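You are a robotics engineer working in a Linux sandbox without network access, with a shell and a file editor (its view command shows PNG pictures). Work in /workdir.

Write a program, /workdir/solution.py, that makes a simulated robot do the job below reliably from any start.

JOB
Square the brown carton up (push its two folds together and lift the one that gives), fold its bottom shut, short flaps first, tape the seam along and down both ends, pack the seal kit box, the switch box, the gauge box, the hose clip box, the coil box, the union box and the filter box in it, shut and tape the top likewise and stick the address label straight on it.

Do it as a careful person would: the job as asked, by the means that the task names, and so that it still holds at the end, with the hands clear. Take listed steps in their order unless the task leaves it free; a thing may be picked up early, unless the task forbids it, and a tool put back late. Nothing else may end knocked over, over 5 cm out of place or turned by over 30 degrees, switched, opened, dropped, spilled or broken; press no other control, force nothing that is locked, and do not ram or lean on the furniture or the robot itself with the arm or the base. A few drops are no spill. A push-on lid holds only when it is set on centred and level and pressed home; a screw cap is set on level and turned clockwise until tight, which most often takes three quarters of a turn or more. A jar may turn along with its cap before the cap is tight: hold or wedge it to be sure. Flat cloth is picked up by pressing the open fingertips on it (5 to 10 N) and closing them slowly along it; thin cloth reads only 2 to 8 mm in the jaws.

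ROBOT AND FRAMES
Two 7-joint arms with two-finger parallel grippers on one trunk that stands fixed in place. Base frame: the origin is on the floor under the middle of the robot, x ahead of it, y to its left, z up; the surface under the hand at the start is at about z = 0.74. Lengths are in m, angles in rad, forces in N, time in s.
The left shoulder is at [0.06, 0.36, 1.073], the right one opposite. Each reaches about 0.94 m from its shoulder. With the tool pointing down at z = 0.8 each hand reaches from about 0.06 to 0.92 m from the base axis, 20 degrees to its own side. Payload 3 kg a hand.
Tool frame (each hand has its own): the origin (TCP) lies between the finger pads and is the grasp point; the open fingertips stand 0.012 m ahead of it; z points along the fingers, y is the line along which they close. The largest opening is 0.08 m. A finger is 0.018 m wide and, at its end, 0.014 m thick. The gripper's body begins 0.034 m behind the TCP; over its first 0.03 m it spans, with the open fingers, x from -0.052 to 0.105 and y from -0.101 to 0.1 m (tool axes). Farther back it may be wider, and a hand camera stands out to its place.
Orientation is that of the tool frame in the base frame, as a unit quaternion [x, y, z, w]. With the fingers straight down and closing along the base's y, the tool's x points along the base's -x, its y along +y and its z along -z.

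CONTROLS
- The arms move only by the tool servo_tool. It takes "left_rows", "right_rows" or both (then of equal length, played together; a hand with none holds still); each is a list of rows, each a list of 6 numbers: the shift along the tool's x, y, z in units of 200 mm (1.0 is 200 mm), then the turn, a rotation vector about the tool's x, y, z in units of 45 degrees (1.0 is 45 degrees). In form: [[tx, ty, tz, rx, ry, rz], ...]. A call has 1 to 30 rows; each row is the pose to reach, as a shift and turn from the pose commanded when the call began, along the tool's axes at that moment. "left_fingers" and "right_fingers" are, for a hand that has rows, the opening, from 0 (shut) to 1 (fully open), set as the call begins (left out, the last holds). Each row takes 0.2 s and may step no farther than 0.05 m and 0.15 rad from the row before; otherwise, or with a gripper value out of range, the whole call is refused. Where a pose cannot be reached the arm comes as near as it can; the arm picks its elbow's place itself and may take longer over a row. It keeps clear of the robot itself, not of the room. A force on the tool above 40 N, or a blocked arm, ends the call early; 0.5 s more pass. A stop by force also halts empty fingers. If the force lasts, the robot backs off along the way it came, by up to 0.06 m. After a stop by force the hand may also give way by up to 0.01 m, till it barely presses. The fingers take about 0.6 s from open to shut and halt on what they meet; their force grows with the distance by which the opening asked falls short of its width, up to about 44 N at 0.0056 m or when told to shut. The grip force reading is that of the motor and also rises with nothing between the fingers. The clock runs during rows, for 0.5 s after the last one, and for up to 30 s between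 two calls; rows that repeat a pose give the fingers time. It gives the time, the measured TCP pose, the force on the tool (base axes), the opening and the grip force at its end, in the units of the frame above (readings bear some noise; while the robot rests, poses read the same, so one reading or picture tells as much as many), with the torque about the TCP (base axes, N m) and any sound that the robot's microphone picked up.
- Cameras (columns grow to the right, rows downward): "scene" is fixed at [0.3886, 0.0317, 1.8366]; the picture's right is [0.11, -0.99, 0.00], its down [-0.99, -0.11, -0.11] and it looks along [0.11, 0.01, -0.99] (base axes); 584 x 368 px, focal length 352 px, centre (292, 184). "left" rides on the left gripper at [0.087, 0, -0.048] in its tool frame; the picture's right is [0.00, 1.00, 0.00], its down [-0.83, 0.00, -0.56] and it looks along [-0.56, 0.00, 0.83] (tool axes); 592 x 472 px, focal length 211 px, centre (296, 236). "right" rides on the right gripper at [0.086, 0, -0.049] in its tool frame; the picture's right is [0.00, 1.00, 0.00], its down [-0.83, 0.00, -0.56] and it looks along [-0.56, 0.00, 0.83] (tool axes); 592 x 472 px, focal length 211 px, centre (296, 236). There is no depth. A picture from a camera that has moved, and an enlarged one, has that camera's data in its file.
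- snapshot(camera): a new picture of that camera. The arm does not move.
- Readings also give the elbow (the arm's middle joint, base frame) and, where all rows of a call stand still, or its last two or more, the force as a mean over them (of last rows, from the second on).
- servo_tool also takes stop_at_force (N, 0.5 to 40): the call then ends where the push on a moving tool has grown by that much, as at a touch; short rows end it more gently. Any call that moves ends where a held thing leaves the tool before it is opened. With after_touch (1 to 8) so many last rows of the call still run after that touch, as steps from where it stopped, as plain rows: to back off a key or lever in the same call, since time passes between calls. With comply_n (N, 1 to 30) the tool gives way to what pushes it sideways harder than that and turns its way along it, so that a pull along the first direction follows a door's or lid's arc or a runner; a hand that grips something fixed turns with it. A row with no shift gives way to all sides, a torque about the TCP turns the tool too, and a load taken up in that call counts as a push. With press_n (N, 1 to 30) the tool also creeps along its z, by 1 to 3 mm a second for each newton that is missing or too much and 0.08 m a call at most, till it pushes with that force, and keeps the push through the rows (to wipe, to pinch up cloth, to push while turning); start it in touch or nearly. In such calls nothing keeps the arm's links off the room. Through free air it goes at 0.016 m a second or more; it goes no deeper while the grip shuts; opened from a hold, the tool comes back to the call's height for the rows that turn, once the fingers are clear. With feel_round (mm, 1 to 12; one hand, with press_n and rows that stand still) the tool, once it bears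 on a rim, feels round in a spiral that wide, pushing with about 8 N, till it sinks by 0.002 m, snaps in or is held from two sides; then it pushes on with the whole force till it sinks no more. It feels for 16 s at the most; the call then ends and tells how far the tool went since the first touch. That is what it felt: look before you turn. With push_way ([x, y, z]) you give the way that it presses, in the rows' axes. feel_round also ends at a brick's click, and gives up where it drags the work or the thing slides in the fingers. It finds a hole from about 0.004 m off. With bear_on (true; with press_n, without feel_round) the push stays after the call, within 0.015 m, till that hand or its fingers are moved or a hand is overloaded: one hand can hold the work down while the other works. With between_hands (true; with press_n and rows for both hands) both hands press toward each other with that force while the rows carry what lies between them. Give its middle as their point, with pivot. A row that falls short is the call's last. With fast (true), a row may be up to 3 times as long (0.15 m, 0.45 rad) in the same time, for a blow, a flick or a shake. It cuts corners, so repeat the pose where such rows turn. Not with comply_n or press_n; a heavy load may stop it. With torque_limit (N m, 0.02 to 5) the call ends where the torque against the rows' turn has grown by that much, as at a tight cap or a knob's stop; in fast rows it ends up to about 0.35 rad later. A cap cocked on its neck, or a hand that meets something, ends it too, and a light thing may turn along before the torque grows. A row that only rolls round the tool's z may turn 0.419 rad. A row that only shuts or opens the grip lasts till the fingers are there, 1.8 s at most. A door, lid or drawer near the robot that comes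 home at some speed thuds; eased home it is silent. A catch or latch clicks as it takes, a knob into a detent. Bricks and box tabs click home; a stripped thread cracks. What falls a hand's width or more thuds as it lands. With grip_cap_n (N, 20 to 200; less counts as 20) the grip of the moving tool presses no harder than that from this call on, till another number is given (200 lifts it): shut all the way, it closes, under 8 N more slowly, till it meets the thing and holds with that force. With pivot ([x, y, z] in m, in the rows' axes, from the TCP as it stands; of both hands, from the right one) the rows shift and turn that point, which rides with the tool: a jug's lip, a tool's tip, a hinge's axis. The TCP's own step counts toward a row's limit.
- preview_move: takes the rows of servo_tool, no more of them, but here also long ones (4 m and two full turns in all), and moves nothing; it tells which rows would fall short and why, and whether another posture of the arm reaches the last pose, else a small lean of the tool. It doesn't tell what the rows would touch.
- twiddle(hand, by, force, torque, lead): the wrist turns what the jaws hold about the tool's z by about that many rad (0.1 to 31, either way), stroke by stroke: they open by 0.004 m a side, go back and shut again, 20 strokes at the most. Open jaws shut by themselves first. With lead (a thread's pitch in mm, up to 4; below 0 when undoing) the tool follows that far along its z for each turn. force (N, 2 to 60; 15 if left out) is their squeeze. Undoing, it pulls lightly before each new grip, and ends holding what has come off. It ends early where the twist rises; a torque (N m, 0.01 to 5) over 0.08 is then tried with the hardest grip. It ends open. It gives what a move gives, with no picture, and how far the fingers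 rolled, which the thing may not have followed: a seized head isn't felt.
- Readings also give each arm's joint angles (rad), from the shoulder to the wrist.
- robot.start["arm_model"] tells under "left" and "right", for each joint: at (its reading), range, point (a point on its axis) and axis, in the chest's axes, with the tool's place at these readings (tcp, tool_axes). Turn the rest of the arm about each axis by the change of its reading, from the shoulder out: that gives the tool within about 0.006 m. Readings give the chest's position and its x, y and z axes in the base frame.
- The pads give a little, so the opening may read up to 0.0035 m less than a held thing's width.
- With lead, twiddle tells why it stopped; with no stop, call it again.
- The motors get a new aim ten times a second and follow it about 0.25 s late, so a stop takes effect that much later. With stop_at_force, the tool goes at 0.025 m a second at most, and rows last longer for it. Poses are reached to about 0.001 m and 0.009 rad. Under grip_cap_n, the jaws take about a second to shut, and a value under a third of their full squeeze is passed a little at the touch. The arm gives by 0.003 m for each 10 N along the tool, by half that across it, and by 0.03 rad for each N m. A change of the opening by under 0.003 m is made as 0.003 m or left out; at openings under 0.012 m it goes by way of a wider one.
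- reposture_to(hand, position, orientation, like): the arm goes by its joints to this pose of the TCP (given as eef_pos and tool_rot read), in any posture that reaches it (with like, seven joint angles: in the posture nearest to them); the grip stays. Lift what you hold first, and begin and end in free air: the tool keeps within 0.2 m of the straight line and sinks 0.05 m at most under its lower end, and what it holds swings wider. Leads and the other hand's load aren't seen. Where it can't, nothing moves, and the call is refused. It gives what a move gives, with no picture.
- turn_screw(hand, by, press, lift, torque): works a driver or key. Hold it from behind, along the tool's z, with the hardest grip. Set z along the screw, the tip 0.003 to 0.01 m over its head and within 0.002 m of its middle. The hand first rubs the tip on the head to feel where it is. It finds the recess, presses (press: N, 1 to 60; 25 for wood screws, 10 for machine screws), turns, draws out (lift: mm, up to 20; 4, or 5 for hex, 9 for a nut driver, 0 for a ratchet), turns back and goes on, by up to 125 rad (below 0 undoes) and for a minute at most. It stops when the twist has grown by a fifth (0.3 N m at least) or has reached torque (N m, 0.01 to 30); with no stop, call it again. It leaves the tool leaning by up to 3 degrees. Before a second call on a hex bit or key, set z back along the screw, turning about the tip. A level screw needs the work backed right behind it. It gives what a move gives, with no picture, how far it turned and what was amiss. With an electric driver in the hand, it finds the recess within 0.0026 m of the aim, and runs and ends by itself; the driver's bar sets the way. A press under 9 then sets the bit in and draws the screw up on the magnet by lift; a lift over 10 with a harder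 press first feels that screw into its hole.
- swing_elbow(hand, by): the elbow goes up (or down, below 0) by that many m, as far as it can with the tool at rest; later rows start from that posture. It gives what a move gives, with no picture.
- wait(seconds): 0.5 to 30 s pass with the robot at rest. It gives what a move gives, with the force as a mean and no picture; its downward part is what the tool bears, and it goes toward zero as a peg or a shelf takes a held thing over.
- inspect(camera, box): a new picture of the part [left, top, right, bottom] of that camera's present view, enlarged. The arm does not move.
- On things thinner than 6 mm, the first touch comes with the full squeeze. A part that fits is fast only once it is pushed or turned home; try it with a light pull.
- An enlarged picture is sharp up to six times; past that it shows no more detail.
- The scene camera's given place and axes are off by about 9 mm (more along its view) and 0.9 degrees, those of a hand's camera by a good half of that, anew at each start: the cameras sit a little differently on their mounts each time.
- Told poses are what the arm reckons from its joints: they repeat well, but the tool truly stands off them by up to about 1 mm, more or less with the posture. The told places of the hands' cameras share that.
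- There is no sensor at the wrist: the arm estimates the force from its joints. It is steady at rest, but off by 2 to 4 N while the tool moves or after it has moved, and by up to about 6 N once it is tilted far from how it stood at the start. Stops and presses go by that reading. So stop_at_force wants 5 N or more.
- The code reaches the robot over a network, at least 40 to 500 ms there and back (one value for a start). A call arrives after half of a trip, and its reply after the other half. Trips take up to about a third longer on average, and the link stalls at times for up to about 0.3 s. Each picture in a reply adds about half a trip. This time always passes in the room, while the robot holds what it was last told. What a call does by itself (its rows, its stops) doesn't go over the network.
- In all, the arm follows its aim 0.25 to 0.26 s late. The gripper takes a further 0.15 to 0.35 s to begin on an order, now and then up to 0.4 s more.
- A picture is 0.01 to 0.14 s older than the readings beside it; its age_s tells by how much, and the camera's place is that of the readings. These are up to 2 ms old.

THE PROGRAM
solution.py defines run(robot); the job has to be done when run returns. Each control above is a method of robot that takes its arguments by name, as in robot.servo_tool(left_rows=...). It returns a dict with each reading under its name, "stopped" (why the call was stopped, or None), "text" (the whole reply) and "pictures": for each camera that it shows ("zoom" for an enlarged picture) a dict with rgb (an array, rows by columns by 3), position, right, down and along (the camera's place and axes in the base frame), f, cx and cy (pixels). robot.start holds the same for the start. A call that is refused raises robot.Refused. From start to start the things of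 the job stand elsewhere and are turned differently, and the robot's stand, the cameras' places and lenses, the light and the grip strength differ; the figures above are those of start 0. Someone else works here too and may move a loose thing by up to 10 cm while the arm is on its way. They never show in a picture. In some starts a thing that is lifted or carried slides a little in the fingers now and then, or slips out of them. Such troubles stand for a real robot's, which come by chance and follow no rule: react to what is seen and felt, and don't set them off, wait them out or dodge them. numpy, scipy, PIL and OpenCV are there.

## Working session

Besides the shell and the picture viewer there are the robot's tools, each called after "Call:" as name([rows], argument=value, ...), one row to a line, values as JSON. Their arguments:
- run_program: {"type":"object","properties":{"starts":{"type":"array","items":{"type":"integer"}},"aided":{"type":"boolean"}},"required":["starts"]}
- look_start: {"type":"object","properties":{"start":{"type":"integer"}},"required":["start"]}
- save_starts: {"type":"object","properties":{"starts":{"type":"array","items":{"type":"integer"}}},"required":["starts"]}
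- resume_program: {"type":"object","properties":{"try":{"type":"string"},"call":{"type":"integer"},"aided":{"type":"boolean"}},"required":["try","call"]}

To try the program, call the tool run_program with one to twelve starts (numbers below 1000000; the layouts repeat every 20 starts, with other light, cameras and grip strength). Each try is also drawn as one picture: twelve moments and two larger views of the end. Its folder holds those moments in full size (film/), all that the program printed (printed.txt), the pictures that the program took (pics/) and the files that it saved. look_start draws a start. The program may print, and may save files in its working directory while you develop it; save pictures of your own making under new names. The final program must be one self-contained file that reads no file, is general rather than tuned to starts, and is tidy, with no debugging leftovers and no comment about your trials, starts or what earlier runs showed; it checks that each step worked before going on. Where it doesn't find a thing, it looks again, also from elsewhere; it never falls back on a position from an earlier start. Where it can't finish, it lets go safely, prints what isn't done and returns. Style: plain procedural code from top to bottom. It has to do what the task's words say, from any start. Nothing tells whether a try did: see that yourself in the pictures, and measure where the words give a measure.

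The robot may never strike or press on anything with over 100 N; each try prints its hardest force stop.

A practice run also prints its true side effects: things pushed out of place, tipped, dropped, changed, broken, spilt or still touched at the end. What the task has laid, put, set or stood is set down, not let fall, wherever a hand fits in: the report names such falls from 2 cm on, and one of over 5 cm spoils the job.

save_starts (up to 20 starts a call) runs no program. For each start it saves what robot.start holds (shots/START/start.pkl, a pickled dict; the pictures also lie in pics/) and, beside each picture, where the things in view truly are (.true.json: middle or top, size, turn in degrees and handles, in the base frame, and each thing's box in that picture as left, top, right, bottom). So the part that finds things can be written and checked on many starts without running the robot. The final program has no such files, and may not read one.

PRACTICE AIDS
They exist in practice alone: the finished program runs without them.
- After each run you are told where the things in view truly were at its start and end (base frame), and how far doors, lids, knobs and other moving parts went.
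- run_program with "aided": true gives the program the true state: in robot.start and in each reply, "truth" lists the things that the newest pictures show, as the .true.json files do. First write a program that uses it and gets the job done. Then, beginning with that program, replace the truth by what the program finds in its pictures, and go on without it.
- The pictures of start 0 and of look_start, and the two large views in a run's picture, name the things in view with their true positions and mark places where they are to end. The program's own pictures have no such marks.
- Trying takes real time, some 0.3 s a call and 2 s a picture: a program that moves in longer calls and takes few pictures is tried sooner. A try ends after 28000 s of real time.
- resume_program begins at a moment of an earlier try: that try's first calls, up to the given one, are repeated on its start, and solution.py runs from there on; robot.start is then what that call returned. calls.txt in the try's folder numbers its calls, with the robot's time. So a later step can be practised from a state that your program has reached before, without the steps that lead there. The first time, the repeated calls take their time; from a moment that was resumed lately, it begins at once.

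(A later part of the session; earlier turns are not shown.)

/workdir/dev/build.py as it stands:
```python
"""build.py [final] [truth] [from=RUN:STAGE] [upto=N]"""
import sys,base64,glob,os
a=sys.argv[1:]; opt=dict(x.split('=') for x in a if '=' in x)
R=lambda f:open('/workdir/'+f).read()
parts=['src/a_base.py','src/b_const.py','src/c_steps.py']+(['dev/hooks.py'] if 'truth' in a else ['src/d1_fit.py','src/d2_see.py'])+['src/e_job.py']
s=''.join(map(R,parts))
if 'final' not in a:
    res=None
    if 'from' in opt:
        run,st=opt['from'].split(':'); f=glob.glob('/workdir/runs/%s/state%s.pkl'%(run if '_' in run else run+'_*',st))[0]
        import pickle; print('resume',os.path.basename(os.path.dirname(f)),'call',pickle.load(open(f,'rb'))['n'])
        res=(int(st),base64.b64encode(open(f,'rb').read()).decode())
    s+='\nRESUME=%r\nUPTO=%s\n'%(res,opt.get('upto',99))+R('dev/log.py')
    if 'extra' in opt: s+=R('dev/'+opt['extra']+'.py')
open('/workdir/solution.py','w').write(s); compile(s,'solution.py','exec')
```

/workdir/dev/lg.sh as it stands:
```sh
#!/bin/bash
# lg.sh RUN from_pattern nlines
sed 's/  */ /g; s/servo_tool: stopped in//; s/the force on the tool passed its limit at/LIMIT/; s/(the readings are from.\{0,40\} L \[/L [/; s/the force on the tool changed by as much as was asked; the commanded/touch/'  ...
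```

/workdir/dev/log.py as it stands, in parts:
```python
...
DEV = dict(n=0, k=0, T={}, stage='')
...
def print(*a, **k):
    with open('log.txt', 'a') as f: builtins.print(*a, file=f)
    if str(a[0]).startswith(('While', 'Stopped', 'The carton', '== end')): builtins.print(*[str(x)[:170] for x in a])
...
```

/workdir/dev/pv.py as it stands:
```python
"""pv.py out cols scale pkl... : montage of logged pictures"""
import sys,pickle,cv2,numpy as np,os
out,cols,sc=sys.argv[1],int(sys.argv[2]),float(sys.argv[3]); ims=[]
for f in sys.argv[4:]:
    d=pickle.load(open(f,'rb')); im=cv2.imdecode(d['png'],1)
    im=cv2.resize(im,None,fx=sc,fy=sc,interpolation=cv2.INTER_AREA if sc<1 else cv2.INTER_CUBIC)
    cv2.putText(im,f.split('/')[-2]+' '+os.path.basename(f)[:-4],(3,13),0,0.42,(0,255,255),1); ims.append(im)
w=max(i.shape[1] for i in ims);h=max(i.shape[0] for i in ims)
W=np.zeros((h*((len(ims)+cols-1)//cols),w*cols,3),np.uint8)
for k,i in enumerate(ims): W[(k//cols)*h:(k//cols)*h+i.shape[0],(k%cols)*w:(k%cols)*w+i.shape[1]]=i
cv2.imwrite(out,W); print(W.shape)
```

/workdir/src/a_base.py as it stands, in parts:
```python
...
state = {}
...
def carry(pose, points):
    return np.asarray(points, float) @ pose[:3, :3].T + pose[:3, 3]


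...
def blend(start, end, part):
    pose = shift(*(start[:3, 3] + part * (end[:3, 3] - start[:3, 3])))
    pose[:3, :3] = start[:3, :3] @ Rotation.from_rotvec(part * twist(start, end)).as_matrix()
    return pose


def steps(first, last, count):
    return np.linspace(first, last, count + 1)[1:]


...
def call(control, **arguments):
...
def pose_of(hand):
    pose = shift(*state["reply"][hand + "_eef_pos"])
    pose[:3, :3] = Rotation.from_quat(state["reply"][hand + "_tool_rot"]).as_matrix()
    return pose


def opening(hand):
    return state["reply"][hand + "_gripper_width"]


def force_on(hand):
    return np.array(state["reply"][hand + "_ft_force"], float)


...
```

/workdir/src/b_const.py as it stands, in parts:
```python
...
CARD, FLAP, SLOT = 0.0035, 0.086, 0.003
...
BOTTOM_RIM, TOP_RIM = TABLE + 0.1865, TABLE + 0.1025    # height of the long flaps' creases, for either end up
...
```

Call:
run_program(starts=[12,13,14,18,19,9], aided=true)

```text
start 12: the program ran to its end; ended at 1046 s after 523 calls; force stops 0; side effects: none; picture: runs/098_start12/film.png
truly, at the start (base frame, m): brown carton middle [0.673, -0.098, 0.742], turned -83.0 degrees; seal kit box middle [0.482, 0.257, 0.752], turned -90.0 degrees; brown carton inside top [0.629, -0.103, 0.828], turned -83.0 degrees; switch box middle [0.578, 0.32, 0.754], turned -121.0 degrees; gauge box middle [0.542, 0.139, 0.758], turned -127.0 degrees; hose clip box middle [0.675, 0.122, 0.755], turned 163.0 degrees; coil box middle [0.675, 0.215, 0.76], turned 165.0 degrees; union box middle [0.771, 0.207, 0.753], turned 114.0 degrees; filter box middle [0.673, 0.291, 0.759], turned 1.0 degrees; address label middle [0.909, -0.309, 0.815], turned -98.0 degrees; brown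 carton back bottom flap middle [0.6, -0.278, 0.752], turned to 0.0 degrees (shut 90.0, open 0.0); brown carton front bottom flap middle [0.58, -0.109, 0.742], turned to 0.0 degrees (shut 90.0, open 0.0); brown carton back wall middle [0.693, -0.267, 0.752], turned to 178.0 degrees (shut 90.0, open 0.0); brown carton left bottom flap middle [0.579, -0.074, 0.749], turned to 0.0 degrees (shut 90.0, open 0.0); brown carton left wall middle [0.669, -0.063, 0.749], turned to 2.0 degrees (shut 90.0, open 0.0); brown carton back top flap middle [0.786, -0.256, 0.752], turned to 0.0 degrees (shut 90.0, open 0.0)
truly, at the end (base frame, m): brown carton middle [0.536, -0.167, 0.792], turned 165.0 degrees; address label middle [0.434, -0.324, 1.12], turned 177.0 degrees; brown carton front top flap middle [0.547, -0.126, 0.843], turned to 90.0 degrees (shut 90.0, open 0.0); brown carton back top flap middle [0.565, -0.04, 0.843], turned to 90.0 degrees (shut 90.0, open 0.0); brown carton right top flap middle [0.48, -0.061, 0.839], turned to 89.7 degrees (shut 90.0, open 0.0); brown carton back wall middle [0.577, 0.002, 0.792], turned to 91.7 degrees (shut 90.0, open 0.0); brown carton right wall middle [0.439, -0.051, 0.792], turned to 88.3 degrees (shut 90.0, open 0.0); brown carton left top flap middle [0.632, -0.105, 0.839], turned to 89.7 degrees (shut 90.0, open 0.0)
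truly, parts that move: brown carton back bottom flap turns from 90 (shut) to 0 (open) degrees: 0 at the start, 0 to 90.3 on the way, 90 at the end; brown carton front bottom flap turns from 90 (shut) to 0 (open) degrees: 0 at the start, 0 to 90.3 on the way, 90 at the end; brown carton back wall turns from 90 (shut) to 0 (open) degrees: 178 at the start, 45.3 to 178 on the way, 91.7 at the end; brown carton left bottom flap turns from 90 (shut) to 0 (open) degrees: 0 at the start, 0 to 146.4 on the way, 89.7 at the end; brown carton left wall turns from 90 (shut) to 0 (open) degrees: 2 at the start, 2 to 90.4 on the way, 88.3 at the end; brown carton back top flap turns from 90 (shut) to 0 (open) degrees: 0 at the start, -0.2 to 90.2 on the way, 90 at the end; brown carton front top flap turns from 90 (shut) to 0 (open) degrees: 0 at the start, -0.5 to 90.3 on the way, 90 at the end; brown carton left top flap turns from 90 (shut) to 0 (open) degrees: 0 at the start, 0 to 106.5 on the way, 89.7 at the end
While trying to pack the switch box: stopped in row 8 (left hand): the held thing left the tool; the commanded pose is now the measured one.
While trying to pack the gauge box: the gauge box is no longer where it was seen.
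While trying to stick the label on: the label is nowhere to be seen.
While trying to stick the label on: the label is nowhere to be seen.
While trying to stick the label on: the label is nowhere to be seen.
While trying to stick the label on: the label is nowhere to be seen.
Stopped: could not stick the label on. Not done: sticking the label on.
== end: call 523 t=1045

start 13: the program ran to its end; ended at 1235 s after 509 calls; force stops 0; side effects: none; picture: runs/098_start13/film.png
truly, at the start (base frame, m): brown carton middle [0.492, -0.05, 0.742], turned -104.0 degrees; seal kit box middle [0.313, 0.321, 0.752], turned 115.0 degrees; brown carton inside top [0.448, -0.04, 0.828], turned -104.0 degrees; switch box middle [0.413, 0.379, 0.754], turned -92.0 degrees; gauge box middle [0.579, 0.23, 0.758], turned -166.0 degrees; hose clip box middle [0.643, 0.134, 0.755], turned -8.0 degrees; coil box middle [0.523, 0.345, 0.76], turned 119.0 degrees; union box middle [0.494, 0.19, 0.753], turned -41.0 degrees; filter box middle [0.407, 0.272, 0.759], turned -123.0 degrees; address label middle [0.69, -0.3, 0.815], turned -90.0 degrees; brown carton front top flap middle [0.583, -0.073, 0.742], turned to 0.0 degrees (shut 90.0, open 0.0); brown carton left top flap middle [0.587, -0.038, 0.749], turned to 0.0 degrees (shut 90.0, open 0.0); label feeder middle [0.716, -0.3, 0.777], turned -90.0 degrees; brown carton back top flap middle [0.542, -0.238, 0.752], turned to 0.0 degrees (shut 90.0, open 0.0); leaflet middle [0.819, 0.04, 0.873], turned -90.0 degrees; brown carton right top flap middle [0.529, -0.271, 0.745], turned to -0.0 degrees (shut 90.0, open 0.0)
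truly, at the end (base frame, m): brown carton middle [0.471, -0.125, 0.792], turned 165.0 degrees; address label middle [0.485, -0.083, 0.845], turned -105.0 degrees; brown carton right top flap middle [0.416, -0.02, 0.839], turned to 89.7 degrees (shut 90.0, open 0.0); brown carton back top flap middle [0.502, 0.001, 0.843], turned to 90.0 degrees (shut 90.0, open 0.0); brown carton back wall middle [0.513, 0.043, 0.792], turned to 90.9 degrees (shut 90.0, open 0.0); brown carton right wall middle [0.374, -0.01, 0.792], turned to 89.1 degrees (shut 90.0, open 0.0); blue tape gun middle [0.483, -0.45, 0.769], turned 5.0 degrees; brown carton front top flap middle [0.482, -0.084, 0.843], turned to 90.0 degrees (shut 90.0, open 0.0); brown carton left top flap middle [0.568, -0.062, 0.839], turned to 89.7 degrees (shut 90.0, open 0.0)
truly, parts that move: brown carton front top flap turns from 90 (shut) to 0 (open) degrees: 0 at the start, -0.5 to 90.3 on the way, 90 at the end; brown carton left top flap turns from 90 (shut) to 0 (open) degrees: 0 at the start, 0 to 107.6 on the way, 89.7 at the end; brown carton back top flap turns from 90 (shut) to 0 (open) degrees: 0 at the start, -0.1 to 90.3 on the way, 90 at the end; brown carton right top flap turns from 90 (shut) to 0 (open) degrees: -0 at the start, -0 to 106.5 on the way, 89.7 at the end; brown carton left wall turns from 90 (shut) to 0 (open) degrees: 2 at the start, 2 to 90.1 on the way, 89.1 at the end; brown carton back bottom flap turns from 90 (shut) to 0 (open) degrees: 0 at the start, 0 to 90.3 on the way, 90 at the end; brown carton front bottom flap turns from 90 (shut) to 0 (open) degrees: 0 at the start, -0.1 to 90.3 on the way, 90 at the end; brown carton back wall turns from 90 (shut) to 0 (open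) degrees: 178 at the start, 45 to 178 on the way, 90.9 at the end
While trying to pack the hose clip box: stopped in row 8 (left hand): the held thing left the tool; the commanded pose is now the measured one.
The carton is packed, taped and labelled.
== end: call 508 t=1233

start 14: the program ran to its end; ended at 1060 s after 523 calls; force stops 1, the hardest at 40 N; side effects: none; picture: runs/098_start14/film.png
truly, at the start (base frame, m): brown carton middle [0.553, 0.011, 0.742], turned -91.0 degrees; seal kit box middle [0.536, 0.5, 0.752], turned 119.0 degrees; brown carton inside top [0.509, 0.011, 0.828], turned -91.0 degrees; switch box middle [0.55, 0.246, 0.754], turned -60.0 degrees; gauge box middle [0.778, 0.225, 0.758], turned -169.0 degrees; hose clip box middle [0.443, 0.237, 0.755], turned 67.0 degrees; coil box middle [0.663, 0.438, 0.76], turned 39.0 degrees; union box middle [0.764, 0.391, 0.753], turned 114.0 degrees; filter box middle [0.545, 0.393, 0.759], turned 160.0 degrees; address label middle [0.914, -0.21, 0.815], turned -103.0 degrees; brown carton back top flap middle [0.646, -0.16, 0.752], turned to 0.0 degrees (shut 90.0, open 0.0); brown carton back wall middle [0.552, -0.159, 0.752], turned to 178.0 degrees (shut 90.0, open 0.0); brown carton front top flap middle [0.647, 0.01, 0.742], turned to 0.0 degrees (shut 90.0, open 0.0); blue tape gun middle [0.579, -0.403, 0.769], turned 5.0 degrees; brown carton back bottom flap middle [0.458, -0.158, 0.752], turned to 0.0 degrees (shut 90.0, open 0.0); brown carton left top flap middle [0.644, 0.045, 0.749], turned to 0.0 degrees (shut 90.0, open 0.0)
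truly, at the end (base frame, m): brown carton middle [0.529, -0.163, 0.792], turned 168.0 degrees; address label middle [0.914, -0.21, 0.815], turned -103.0 degrees; brown carton right top flap middle [0.471, -0.061, 0.839], turned to 90.0 degrees (shut 90.0, open 0.0); brown carton front top flap middle [0.538, -0.121, 0.843], turned to 90.2 degrees (shut 90.0, open 0.0); brown carton back top flap middle [0.557, -0.035, 0.843], turned to 89.7 degrees (shut 90.0, open 0.0); brown carton back wall middle [0.566, 0.007, 0.792], turned to 90.0 degrees (shut 90.0, open 0.0); brown carton right wall middle [0.428, -0.052, 0.792], turned to 90.0 degrees (shut 90.0, open 0.0); blue tape gun middle [0.584, -0.401, 0.769], turned 6.0 degrees
truly, parts that move: brown carton back top flap turns from 90 (shut) to 0 (open) degrees: 0 at the start, -0.3 to 90.3 on the way, 89.7 at the end; brown carton back wall turns from 90 (shut) to 0 (open) degrees: 178 at the start, 45 to 178 on the way, 90 at the end; brown carton front top flap turns from 90 (shut) to 0 (open) degrees: 0 at the start, -0.3 to 90.4 on the way, 90.2 at the end; brown carton back bottom flap turns from 90 (shut) to 0 (open) degrees: 0 at the start, 0 to 90.3 on the way, 90 at the end; brown carton left top flap turns from 90 (shut) to 0 (open) degrees: 0 at the start, 0 to 106.3 on the way, 90 at the end; brown carton front bottom flap turns from 90 (shut) to 0 (open) degrees: 0 at the start, -0.1 to 90.3 on the way, 90 at the end; brown carton left bottom flap turns from 90 (shut) to 0 (open) degrees: 0 at the start, 0 to 147.9 on the way, 89.7 at the end; brown carton left wall turns from 90 (shut) to 0 (open) degrees: 2 at the start, 2 to 91.2 on the way, 90 at the end
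While trying to pack the filter box: stopped in row 1 (left hand): the force on the tool passed its limit at 40 N (the readings are from after the stop); the commanded po
While trying to stick the label on: stopped in row 4 (right hand): the arm was blocked (forearm on something outside); the commanded pose is now the measured one.
While trying to stick the label on: stopped in row 4 (right hand): the arm was blocked (forearm on something outside); the commanded pose is now the measured one.
While trying to stick the label on: stopped in row 4 (right hand): the arm was blocked (forearm on something outside); the commanded pose is now the measured one.
While trying to stick the label on: stopped in row 4 (right hand): the arm was blocked (forearm on something outside); the commanded pose is now the measured one.
While trying to stick the label on: stopped in row 4 (right hand): the arm was blocked (forearm on something outside); the commanded pose is now the measured one.
Stopped: could not stick the label on. Not done: sticking the label on.
== end: call 523 t=1059

start 18: the program ran to its end; ended at 698 s after 294 calls; force stops 0; side effects: pk gauge was dropped, not set down; gauge box was let fall 6 cm into its place; picture: runs/098_start18/film.png
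truly, at the start (base frame, m): brown carton middle [0.5, -0.057, 0.742], turned -96.0 degrees; seal kit box middle [0.43, 0.362, 0.752], turned -52.0 degrees; brown carton inside top [0.456, -0.052, 0.828], turned -96.0 degrees; switch box middle [0.697, 0.271, 0.754], turned 161.0 degrees; gauge box middle [0.734, 0.081, 0.758], turned -113.0 degrees; hose clip box middle [0.61, 0.151, 0.755], turned 104.0 degrees; coil box middle [0.606, 0.24, 0.76], turned -15.0 degrees; union box middle [0.518, 0.128, 0.753], turned 47.0 degrees; filter box middle [0.395, 0.247, 0.759], turned -141.0 degrees; address label middle [0.781, -0.317, 0.815], turned -102.0 degrees; brown carton back top flap middle [0.576, -0.236, 0.752], turned to 0.0 degrees (shut 90.0, open 0.0); brown carton front top flap middle [0.594, -0.067, 0.742], turned to 0.0 degrees (shut 90.0, open 0.0); brown carton left top flap middle [0.594, -0.031, 0.749], turned to 0.0 degrees (shut 90.0, open 0.0); brown carton back wall middle [0.483, -0.226, 0.752], turned to 178.0 degrees (shut 90.0, open 0.0); brown carton right top flap middle [0.569, -0.27, 0.745], turned to -0.0 degrees (shut 90.0, open 0.0); brown carton left wall middle [0.504, -0.022, 0.749], turned to 2.0 degrees (shut 90.0, open 0.0)
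truly, at the end (base frame, m): brown carton middle [0.519, -0.102, 0.792], turned -26.0 degrees; seal kit box middle [0.417, -0.117, 0.759], turned 63.0 degrees; switch box middle [0.415, -0.109, 0.785], turned -118.0 degrees; gauge box middle [0.66, 0.007, 0.767], turned -142.0 degrees; hose clip box middle [0.61, 0.151, 0.755], turned 104.0 degrees; coil box middle [0.606, 0.24, 0.76], turned -15.0 degrees; union box middle [0.518, 0.128, 0.753], turned 47.0 degrees; filter box middle [0.395, 0.247, 0.759], turned -141.0 degrees; address label middle [0.781, -0.317, 0.815], turned -102.0 degrees; brown carton back top flap middle [0.444, -0.258, 0.887], turned to 0.3 degrees (shut 90.0, open 0.0); brown carton left top flap middle [0.372, -0.126, 0.882], turned to 0.0 degrees (shut 90.0, open 0.0); brown carton front top flap middle [0.519, -0.102, 0.886], turned to 0.1 degrees (shut 90.0, open 0.0); brown carton right top flap middle [0.59, -0.235, 0.883], turned to 0.0 degrees (shut 90.0, open 0.0); brown carton back wall middle [0.443, -0.259, 0.793], turned to 90.7 degrees (shut 90.0, open 0.0); brown carton left wall middle [0.372, -0.126, 0.793], turned to 89.3 degrees (shut 90.0, open 0.0); blue tape gun middle [0.531, -0.503, 0.769], turned 5.0 degrees
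truly, parts that move: brown carton back top flap turns from 90 (shut) to 0 (open) degrees: 0 at the start, 0 to 1.1 on the way, 0.3 at the end; brown carton front top flap turns from 90 (shut) to 0 (open) degrees: 0 at the start, -0.6 to 0.3 on the way, 0.1 at the end; brown carton left top flap turns from 90 (shut) to 0 (open) degrees: 0 at the start, 0 to 0 on the way, 0 at the end; brown carton back wall turns from 90 (shut) to 0 (open) degrees: 178 at the start, 45.1 to 178 on the way, 90.7 at the end; brown carton right top flap turns from 90 (shut) to 0 (open) degrees: -0 at the start, -0 to -0 on the way, 0 at the end; brown carton left wall turns from 90 (shut) to 0 (open) degrees: 2 at the start, 2 to 90.7 on the way, 89.3 at the end; brown carton right wall turns from 90 (shut) to 0 (open) degrees: 2 at the start, 2 to 134.9 on the way, 89.3 at the end; brown carton back bottom flap turns from 90 (shut) to 0 (open) degrees: 0 at the start, 0 to 90.3 on the way, 89.9 at the end
While trying to pack the gauge box: stopped in row 8 (left hand): the held thing left the tool; the commanded pose is now the measured one.
While trying to pack the gauge box: the gauge box is no longer where it was seen.
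While trying to pack the gauge box: the gauge box is no longer where it was seen.
While trying to pack the gauge box: the gauge box is no longer where it was seen.
While trying to pack the gauge box: the gauge box is no longer where it was seen.
Stopped: could not pack the gauge box. Not done: packing the boxes, folding the top shut, taping the top, sticking the label on.
== end: call 294 t=698

start 19: the program ran to its end; ended at 1257 s after 519 calls; force stops 0; side effects: pk label is still touched; picture: runs/098_start19/film.png
truly, at the start (base frame, m): brown carton middle [0.56, -0.115, 0.742], turned -90.0 degrees; seal kit box middle [0.672, 0.067, 0.752], turned 10.0 degrees; brown carton inside top [0.515, -0.115, 0.828], turned -90.0 degrees; switch box middle [0.764, 0.155, 0.754], turned 130.0 degrees; gauge box middle [0.538, 0.081, 0.758], turned 50.0 degrees; hose clip box middle [0.768, -0.054, 0.755], turned 43.0 degrees; coil box middle [0.525, 0.282, 0.76], turned -58.0 degrees; union box middle [0.624, 0.231, 0.753], turned 87.0 degrees; filter box middle [0.393, 0.048, 0.759], turned -176.0 degrees; address label middle [0.79, -0.4, 0.815], turned -90.0 degrees; brown carton back wall middle [0.56, -0.285, 0.752], turned to 178.0 degrees (shut 90.0, open 0.0); brown carton back top flap middle [0.654, -0.285, 0.752], turned to 0.0 degrees (shut 90.0, open 0.0); brown carton right wall middle [0.56, -0.32, 0.745], turned to 2.0 degrees (shut 90.0, open 0.0); brown carton left top flap middle [0.65, -0.08, 0.749], turned to 0.0 degrees (shut 90.0, open 0.0); brown carton back bottom flap middle [0.466, -0.285, 0.752], turned to 0.0 degrees (shut 90.0, open 0.0); brown carton left wall middle [0.56, -0.08, 0.749], turned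 to 2.0 degrees (shut 90.0, open 0.0)
truly, at the end (base frame, m): brown carton middle [0.532, -0.167, 0.792], turned 165.0 degrees; address label middle [0.419, -0.31, 1.118], turned -90.0 degrees; brown carton front top flap middle [0.543, -0.125, 0.843], turned to 89.9 degrees (shut 90.0, open 0.0); brown carton right top flap middle [0.478, -0.062, 0.839], turned to 89.7 degrees (shut 90.0, open 0.0); brown carton back top flap middle [0.564, -0.041, 0.843], turned to 89.9 degrees (shut 90.0, open 0.0); brown carton right wall middle [0.436, -0.051, 0.792], turned to 89.2 degrees (shut 90.0, open 0.0); brown carton back wall middle [0.575, 0.001, 0.792], turned to 90.8 degrees (shut 90.0, open 0.0)
truly, parts that move: brown carton back wall turns from 90 (shut) to 0 (open) degrees: 178 at the start, 45.1 to 178 on the way, 90.8 at the end; brown carton back top flap turns from 90 (shut) to 0 (open) degrees: 0 at the start, -0.8 to 90.3 on the way, 89.9 at the end; brown carton right wall turns from 90 (shut) to 0 (open) degrees: 2 at the start, 2 to 134.9 on the way, 89.2 at the end; brown carton left top flap turns from 90 (shut) to 0 (open) degrees: 0 at the start, 0 to 106.2 on the way, 89.7 at the end; brown carton back bottom flap turns from 90 (shut) to 0 (open) degrees: 0 at the start, 0 to 90.3 on the way, 90 at the end; brown carton left wall turns from 90 (shut) to 0 (open) degrees: 2 at the start, 2 to 89.9 on the way, 89.2 at the end; brown carton right top flap turns from 90 (shut) to 0 (open) degrees: -0 at the start, -0 to 107.5 on the way, 89.7 at the end; brown carton right bottom flap turns from 90 (shut) to 0 (open) degrees: -0 at the start, -0 to 147 on the way, 89.7 at the end
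While trying to stick the label on: the label is no longer where it was seen.
While trying to stick the label on: the label is nowhere to be seen.
While trying to stick the label on: the label is nowhere to be seen.
While trying to stick the label on: the right arm cannot reach its place.
Stopped: could not stick the label on. Not done: sticking the label on.
== end: call 519 t=1254

start 9: the program ran to its end; ended at 1039 s after 450 calls; force stops 0; side effects: none; picture: runs/098_start9/film.png
truly, at the start (base frame, m): brown carton middle [0.557, -0.121, 0.742], turned -101.0 degrees; seal kit box middle [0.653, 0.191, 0.752], turned 39.0 degrees; brown carton inside top [0.513, -0.112, 0.828], turned -101.0 degrees; switch box middle [0.478, 0.105, 0.754], turned 164.0 degrees; gauge box middle [0.766, 0.204, 0.758], turned 38.0 degrees; hose clip box middle [0.727, 0.046, 0.755], turned -37.0 degrees; coil box middle [0.704, 0.328, 0.76], turned -95.0 degrees; union box middle [0.633, 0.076, 0.753], turned 42.0 degrees; filter box middle [0.462, 0.199, 0.759], turned 154.0 degrees; address label middle [0.821, -0.4, 0.815], turned -115.0 degrees; brown carton back wall middle [0.523, -0.287, 0.752], turned to 178.0 degrees (shut 90.0, open 0.0); brown carton back top flap middle [0.615, -0.306, 0.752], turned to 0.0 degrees (shut 90.0, open 0.0); brown carton right wall middle [0.516, -0.322, 0.745], turned to 2.0 degrees (shut 90.0, open 0.0); brown carton back bottom flap middle [0.431, -0.269, 0.752], turned to 0.0 degrees (shut 90.0, open 0.0); brown carton right top flap middle [0.604, -0.34, 0.745], turned to -0.0 degrees (shut 90.0, open 0.0); brown carton right bottom flap middle [0.428, -0.304, 0.745], turned to -0.0 degrees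 (shut 90.0, open 0.0)
truly, at the end (base frame, m): brown carton middle [0.538, -0.169, 0.792], turned 165.0 degrees; address label middle [0.534, -0.126, 0.845], turned -106.0 degrees; brown carton front top flap middle [0.549, -0.127, 0.843], turned to 90.0 degrees (shut 90.0, open 0.0); brown carton right top flap middle [0.484, -0.064, 0.839], turned to 89.7 degrees (shut 90.0, open 0.0); brown carton back top flap middle [0.571, -0.042, 0.843], turned to 90.0 degrees (shut 90.0, open 0.0); brown carton right wall middle [0.442, -0.053, 0.792], turned to 89.6 degrees (shut 90.0, open 0.0); brown carton back wall middle [0.582, -0.001, 0.792], turned to 90.4 degrees (shut 90.0, open 0.0)
truly, parts that move: brown carton back wall turns from 90 (shut) to 0 (open) degrees: 178 at the start, 45 to 178 on the way, 90.4 at the end; brown carton back top flap turns from 90 (shut) to 0 (open) degrees: 0 at the start, 0 to 90.2 on the way, 90 at the end; brown carton right wall turns from 90 (shut) to 0 (open) degrees: 2 at the start, 2 to 135 on the way, 89.6 at the end; brown carton back bottom flap turns from 90 (shut) to 0 (open) degrees: 0 at the start, 0 to 90.3 on the way, 90 at the end; brown carton right top flap turns from 90 (shut) to 0 (open) degrees: -0 at the start, -0 to 106.2 on the way, 89.7 at the end; brown carton right bottom flap turns from 90 (shut) to 0 (open) degrees: -0 at the start, -0 to 145.2 on the way, 89.7 at the end; brown carton front top flap turns from 90 (shut) to 0 (open) degrees: 0 at the start, -0.6 to 90.3 on the way, 90 at the end; brown carton front bottom flap turns from 90 (shut) to 0 (open) degrees: 0 at the start, 0 to 90.3 on the way, 90 at the end
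The carton is packed, taped and labelled.
== end: call 450 t=1037
```

```bash
cd /workdir; grep -h "grip " runs/098*/log.txt | cut -c1-16 | tr '\n' ' '; echo; python3 dev/tab.py 098; for k in 12 19 14; do dev/lg.sh 098_start$k 'stage 10' 13 210; done; dev/lg.sh 098_start14 'filter box' 5 210
```

```text
     grip 39.6 l      grip 40.4 l      grip 35.2 l      grip 34.9 l      grip 22.0 l      grip 21.8 l      grip 42.6 l      grip 38.0 l      grip 37.9 l      grip 43.2 l      grip 42.4 l 
098_start12 BT[58, 62] TT[76, 80]
098_start13 BT[56, 64] TT[78, 80]
098_start14 BT[62, 64] TT[80, 80]
098_start18 BT[58, 62]
098_start19 BT[56, 62] TT[80, 80]
098_start9 BT[60, 62] TT[76, 80]
== stage 10 sticking the label on: call 432 t=908
 carton upright [ 0.555 -0.083 -15.055] rack 91.4 [90. 90. 84. 85.] share 0.96 err [19. 83.6] -0.1
 label [ 0.908 -0.308 -8.134] err [-1.3 0.9] -0.1
 carton upright [ 0.556 -0.084 -15.292] rack 92.0 [90. 90. 84. 88.] share 0.86 err [19.8 83.3] -0.3
 label on carton False [ 0.399 -0.124 7.158]
 carton upright [ 0.556 -0.084 -15.339] rack 91.9 [90. 90. 84. 87.] share 0.77 err [19.7 83.3] -0.3
 label on carton False [ 0.399 -0.123 7.205]
 carton upright [ 0.556 -0.084 -15.382] rack 92.1 [90. 90. 84. 88.] share 0.72 err [19.7 83.2] -0.4
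 label on carton False [ 0.399 -0.123 7.248]
 carton upright [ 0.556 -0.084 -15.123] rack 91.6 [90. 90. 85. 87.] share 0.75 err [19.6 83.5] -0.1
 label on carton False [ 0.398 -0.125 6.989]
 carton upright [ 0.556 -0.084 -15.305] rack 91.8 [88. 90. 85. 87.] share 0.74 err [19.7 83.4] -0.3
 label on carton False [ 0.399 -0.124 7.17 ]
Stopped: could not stick the label on. Not done: sticking the label on.
== stage 10 sticking the label on: call 428 t=1060
 carton upright [ 0.552 -0.082 -14.957] rack 90.8 [90. 90. 90. 86.] share 0.98 err [19.9 84.6] 0.0
 label [ 0.791 -0.399 0.217] err [0.5 0.9] 0.2
 carton upright [ 0.552 -0.083 -15.025] rack 90.8 [90. 90. 86. 87.] share 0.99 err [19.9 84.4] -0.0
 label on carton False [ 0.313 -0.244 15.242]
 carton upright [ 0.552 -0.083 -15.18 ] rack 91.2 [90. 90. 85. 87.] share 0.89 err [20.2 84.2] -0.2
 label on carton False [ 0.089 -0.721 -0.191]
 carton upright [ 0.552 -0.083 -15.218] rack 90.9 [90. 90. 87. 88.] share 0.84 err [20.4 84.3] -0.2
 label on carton False [ 0.089 -0.721 -0.153]
 carton upright [ 0.553 -0.083 -15.248] rack 91.0 [90. 90. 87. 88.] share 0.78 err [20.8 84.1] -0.2
 label on carton False [ 0.089 -0.721 -0.123]
 carton upright [ 0.552 -0.083 -15.167] rack 90.8 [90. 90. 90. 88.] share 0.78 err [20.5 84.2] -0.2
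 label on carton False [ 0.451 -0.081 104.91 ]
Stopped: could not stick the label on. Not done: sticking the label on.
== stage 10 sticking the label on: call 422 t=880
 carton upright [ 0.55 -0.079 -14.558] rack 89.6 [90. 90. 87. 87.] share 0.96 err [21.6 84.2] 0.4
 label [ 0.914 -0.212 -12.554] err [ 0.2 -1.6] 0.4
 call 441 t=917  row 4 (right hand): the arm was blocked (forearm on something outside); the commanded pos L [0.5877, -0.0115, 0.8597] [1.0, 1.2, 2.0] R [0.8431, -0.1955, 0.8577] [-1.3, 1.8, 2.0]
 carton upright [ 0.549 -0.078 -14.112] rack 89.8 [90. 90. 88. 88.] share 0.97 err [21. 84.9] -0.1
 label on carton False [ 0.387 -0.04 1.558]
 label [ 0.914 -0.211 -12.482] err [ 0.2 -1.3] 0.5
 call 459 t=948  row 4 (right hand): the arm was blocked (forearm on something outside); the commanded pos L [0.5877, -0.0106, 0.8595] [1.8, 0.9, 2.1] R [0.8437, -0.1946, 0.8579] [0.6, 1.2, 1.8]
 carton upright [ 0.549 -0.078 -13.665] rack 89.8 [90. 90. 87. 87.] share 0.97 err [20.6 84.7] 0.3
 label on carton False [ 0.387 -0.043 1.183]
 label [ 0.913 -0.212 -12.383] err [-0.5 -1.7] 0.6
 call 477 t=980  row 4 (right hand): the arm was blocked (forearm on something outside); the commanded pos L [0.5862, -0.0113, 0.8597] [1.1, 2.6, 0.5] R [0.8425, -0.1955, 0.8579] [-0.1, 3.1, 2.8]
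 carton upright [ 0.548 -0.078 -13.207] rack 89.9 [90. 90. 86. 87.] share 0.97 err [19.9 85. ] -0.2
 label on carton False [ 0.386 -0.047 0.824]
 filter box [ 0.544 0.393 159.646] err [-0.7 -0.2] -0.4
 call 298 t=607  row 1 (left hand): LIMIT 40 N L [0.5371, 0.3947, 0.7783] [0.6, 2.2, 1.4] R [0.4089, -0.3701, 1.1601] [0.7, 1.1, 1.8]
 not inside filter box
 filter box [ 0.545 0.392 159.501] err [-0.4 -0.3] -0.5
== stage 8 folding the top shut: call 322 t=648
 carton upright [ 0.499 -0.08 -89.394] rack 89.8 [ 0. -2. -0. -0.] share 0.91 err [-86.7 0.1] -0.4
```

```bash
cd /workdir; cat dev/x1.py; sed -n 433,455p runs/098_start12/calls.txt | awk '{printf "%s:%s:%s ",$1,$2,$4}'; echo; python3 dev/pv.py /tmp/a.png 3 0.9 $(ls runs/098_start12/v45[0-9]*seelabelon* | head -2) $(ls runs/098_start19/v4[45][0-9]*seelabelon* | head -2) $(ls runs/098_start19/v4*confirmlabel* | head -1) $(ls runs/098_start12/v4*confirmlabel* | head -1)
```

```text
_go=go
def go(hand,*p,**k):
    if hand=='right' and k.get('step')==[0.004, 0.004, 0.006, 0.03]:
        for P in [blend(state['aim'][hand],p[0],t) for t in steps(0,1,3)]+[blend(p[0],p[1],t) for t in steps(0,1,5)]+[p[2]]:
            _go(hand,P,P,P,step=0.004); r=call('snapshot',camera='right')
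            builtins.print(np.round(state['carton'][:3,:3].T@force_on('right'),1),[(np.round(carry(np.linalg.inv(state['carton']),t['centre']),3)) for t in r['truth'] if 'address' in t['name']])
        builtins.print(state['reply']['right_joint angles'])
        return _go(hand,p[3])
    return _go(hand,*p,**k)
433:910.8:reposture_to 434:913.2:reposture_to 435:913.2:snapshot 436:913.3:snapshot 437:917.0:servo_tool 438:920.2:servo_tool 439:923.3:servo_tool 440:925.4:reposture_to 441:928.1:reposture_to 442:928.2:snapshot 443:928.3:snapshot 444:932.8:reposture_to 445:932.8:snapshot 446:937.0:reposture_to 447:937.0:snapshot 448:940.5:servo_tool 449:944.7:reposture_to 450:944.7:snapshot 451:947.3:servo_tool 452:949.5:servo_tool 453:952.7:servo_tool 454:956.2:reposture_to 455:958.0:servo_tool 
(425, 1599, 3)ls: cannot access 'runs/098_start12/v45[0-9]*seelabelon*': No such file or directory
ls: cannot access 'runs/098_start19/v4[45][0-9]*seelabelon*': No such file or directory
```

View /tmp/a.png

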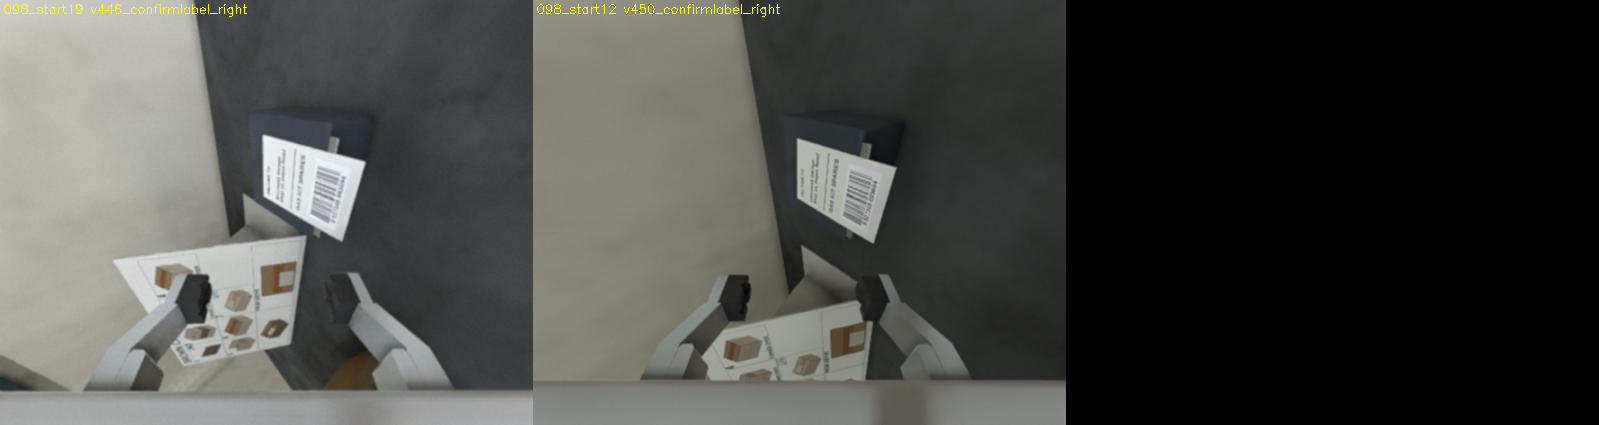

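```bash
cd /workdir; cat > dev/x1.py <<'E'

_go=go
def shot(tag):
    DEV['tag']='x'; r=call('snapshot',camera='right'); Ci=np.linalg.inv(state['carton'])
    print(tag,DEV['n'],'w',opening('right'),'F',np.round(Ci[:3,:3]@force_on('right'),1),[(np.round(1000*(carry(Ci,t['centre'])-[0,0,TOP_RIM+CARD])),np.round(1000*carry(np.linalg.inv(pose_of('right')),t['centre']))) for t in r['truth'] if 'address' in t['name']])
def go(hand,*p,**k):
    if hand=='right' and k.get('step')==[0.004, 0.004, 0.006, 0.03]:
        shot('open')
        for P in [blend(state['aim'][hand],p[0],t) for t in steps(0,1,2)]+[blend(p[0],p[1],t) for t in steps(0,1,2)]+[p[2]]:
            _go(hand,P,P,P,step=0.004); shot('back')
        _go(hand,p[3]); shot('up'); raise SystemExit
    if hand=='right' and len(p)==18:
        shot('over')
        for i in (0,6,12): _go(hand,*p[i:i+6],**k); shot('lay')
        return
    return _go(hand,*p,**k)
E
python3 dev/build.py from=098_start12:10 extra=x1
```

```text
resume 098_start12 call 432
```

Call:
resume_program(try="098_start12", call=432, aided=true)

```text
start 12: the program ran to its end; ended at 978 s after 44 calls; force stops 0; side effects: spares carton back top is still touched; picture: runs/099_start12/film.png
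truly, at the start (base frame, m): brown carton middle [0.673, -0.098, 0.742], turned -83.0 degrees; seal kit box middle [0.482, 0.257, 0.752], turned -90.0 degrees; brown carton inside top [0.629, -0.103, 0.828], turned -83.0 degrees; switch box middle [0.578, 0.32, 0.754], turned -121.0 degrees; gauge box middle [0.542, 0.139, 0.758], turned -127.0 degrees; hose clip box middle [0.675, 0.122, 0.755], turned 163.0 degrees; coil box middle [0.675, 0.215, 0.76], turned 165.0 degrees; union box middle [0.771, 0.207, 0.753], turned 114.0 degrees; filter box middle [0.673, 0.291, 0.759], turned 1.0 degrees; address label middle [0.909, -0.309, 0.815], turned -98.0 degrees; brown carton back bottom flap middle [0.6, -0.278, 0.752], turned to 0.0 degrees (shut 90.0, open 0.0); brown carton front bottom flap middle [0.58, -0.109, 0.742], turned to 0.0 degrees (shut 90.0, open 0.0); brown carton back wall middle [0.693, -0.267, 0.752], turned to 178.0 degrees (shut 90.0, open 0.0); brown carton left bottom flap middle [0.579, -0.074, 0.749], turned to 0.0 degrees (shut 90.0, open 0.0); brown carton left wall middle [0.669, -0.063, 0.749], turned to 2.0 degrees (shut 90.0, open 0.0); brown carton back top flap middle [0.786, -0.256, 0.752], turned to 0.0 degrees (shut 90.0, open 0.0)
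truly, at the end (base frame, m): brown carton middle [0.537, -0.168, 0.792], turned 165.0 degrees; address label middle [0.551, -0.13, 0.845], turned -105.0 degrees; brown carton back top flap middle [0.566, -0.041, 0.843], turned to 90.0 degrees (shut 90.0, open 0.0); brown carton back wall middle [0.578, 0.001, 0.792], turned to 91.6 degrees (shut 90.0, open 0.0); brown carton left top flap middle [0.633, -0.105, 0.839], turned to 89.7 degrees (shut 90.0, open 0.0); brown carton front top flap middle [0.548, -0.126, 0.843], turned to 90.0 degrees (shut 90.0, open 0.0); brown carton right top flap middle [0.481, -0.062, 0.839], turned to 89.7 degrees (shut 90.0, open 0.0); brown carton left wall middle [0.675, -0.115, 0.792], turned to 88.4 degrees (shut 90.0, open 0.0); brown carton right wall middle [0.44, -0.052, 0.792], turned to 88.4 degrees (shut 90.0, open 0.0); leaflet middle [0.973, 0.107, 0.873], turned -89.0 degrees
truly, parts that move: brown carton back bottom flap turns from 90 (shut) to 0 (open) degrees: 0 at the start, 0 to 90.3 on the way, 90 at the end; brown carton front bottom flap turns from 90 (shut) to 0 (open) degrees: 0 at the start, 0 to 90.3 on the way, 90 at the end; brown carton back wall turns from 90 (shut) to 0 (open) degrees: 178 at the start, 45.3 to 178 on the way, 91.6 at the end; brown carton left bottom flap turns from 90 (shut) to 0 (open) degrees: 0 at the start, 0 to 146.4 on the way, 89.7 at the end; brown carton left wall turns from 90 (shut) to 0 (open) degrees: 2 at the start, 2 to 134.7 on the way, 88.4 at the end; brown carton back top flap turns from 90 (shut) to 0 (open) degrees: 0 at the start, -0.2 to 90.2 on the way, 90 at the end; brown carton left top flap turns from 90 (shut) to 0 (open) degrees: 0 at the start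, 0 to 106.5 on the way, 89.7 at the end; brown carton front top flap turns from 90 (shut) to 0 (open) degrees: 0 at the start, -0.5 to 90.3 on the way, 90 at the end
== end: call 476 t=978
```

```bash
cd /workdir; dev/lg.sh 099_start12 'stage 10' 20 170; python3 dev/pv.py /tmp/a.png 4 0.7 $(ls runs/099_start12/v*_x_* | head -11) $(ls runs/098_start19/v4[67]*seecarton_right* | head -1)
```

```text
== stage 10 sticking the label on: call 432 t=908
 carton upright [ 0.556 -0.084 -15.101] rack 91.5 [90. 90. 85. 85.] share 0.96 err [20.1 83.9] -0.1
 label [ 0.908 -0.308 -8.118] err [-1.2 1.1] -0.1
over 456 w 0.0002 F [-1.1 -0.4 0.1] [(array([ 38., -46., 75.]), array([ 2., 6., 59.]))]
lay 458 w 0.0002 F [-0.7 0.3 -1. ] [(array([ 29., -45., 42.]), array([ 2., -9., 57.]))]
lay 460 w 0.0002 F [-1.7 -1.2 0.9] [(array([ 19., -45., 29.]), array([ 2., -23., 50.]))]
lay 462 w 0.0002 F [-2.9 -4.1 5.8] [(array([ 16., -45., 15.]), array([ 1., -32., 40.]))]
open 464 w 0.0302 F [-1.4 -1.3 -1.7] [(array([ 9., -46., 12.]), array([ 2., -25., 40.]))]
back 466 w 0.0302 F [-1.5 -0.7 -0.8] [(array([ 8., -45., 6.]), array([ 1., -30., 43.]))]
back 468 w 0.0302 F [-1.5 -0.8 0.5] [(array([ 7., -46., -1.]), array([ 2., -34., 50.]))]
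back 470 w 0.0302 F [-0.7 -0.5 -1.9] [(array([ 7., -46., -1.]), array([ 1., -47., 58.]))]
back 472 w 0.0302 F [-1.3 -0.1 -1.6] [(array([ 7., -46., -1.]), array([ 2., -60., 65.]))]
back 474 w 0.0302 F [-1.9 -0.8 -2. ] [(array([ 7., -46., -1.]), array([ 1., -51., 99.]))]
up 476 w 0.0302 F [-0.8 -2.2 -1.3] [(array([ 7., -46., -1.]), array([ 2., 9., 203.]))]
== end: call 476 t=978
(990, 1656, 3)ls: cannot access 'runs/098_start19/v4[67]*seecarton_right*': No such file or directory
```

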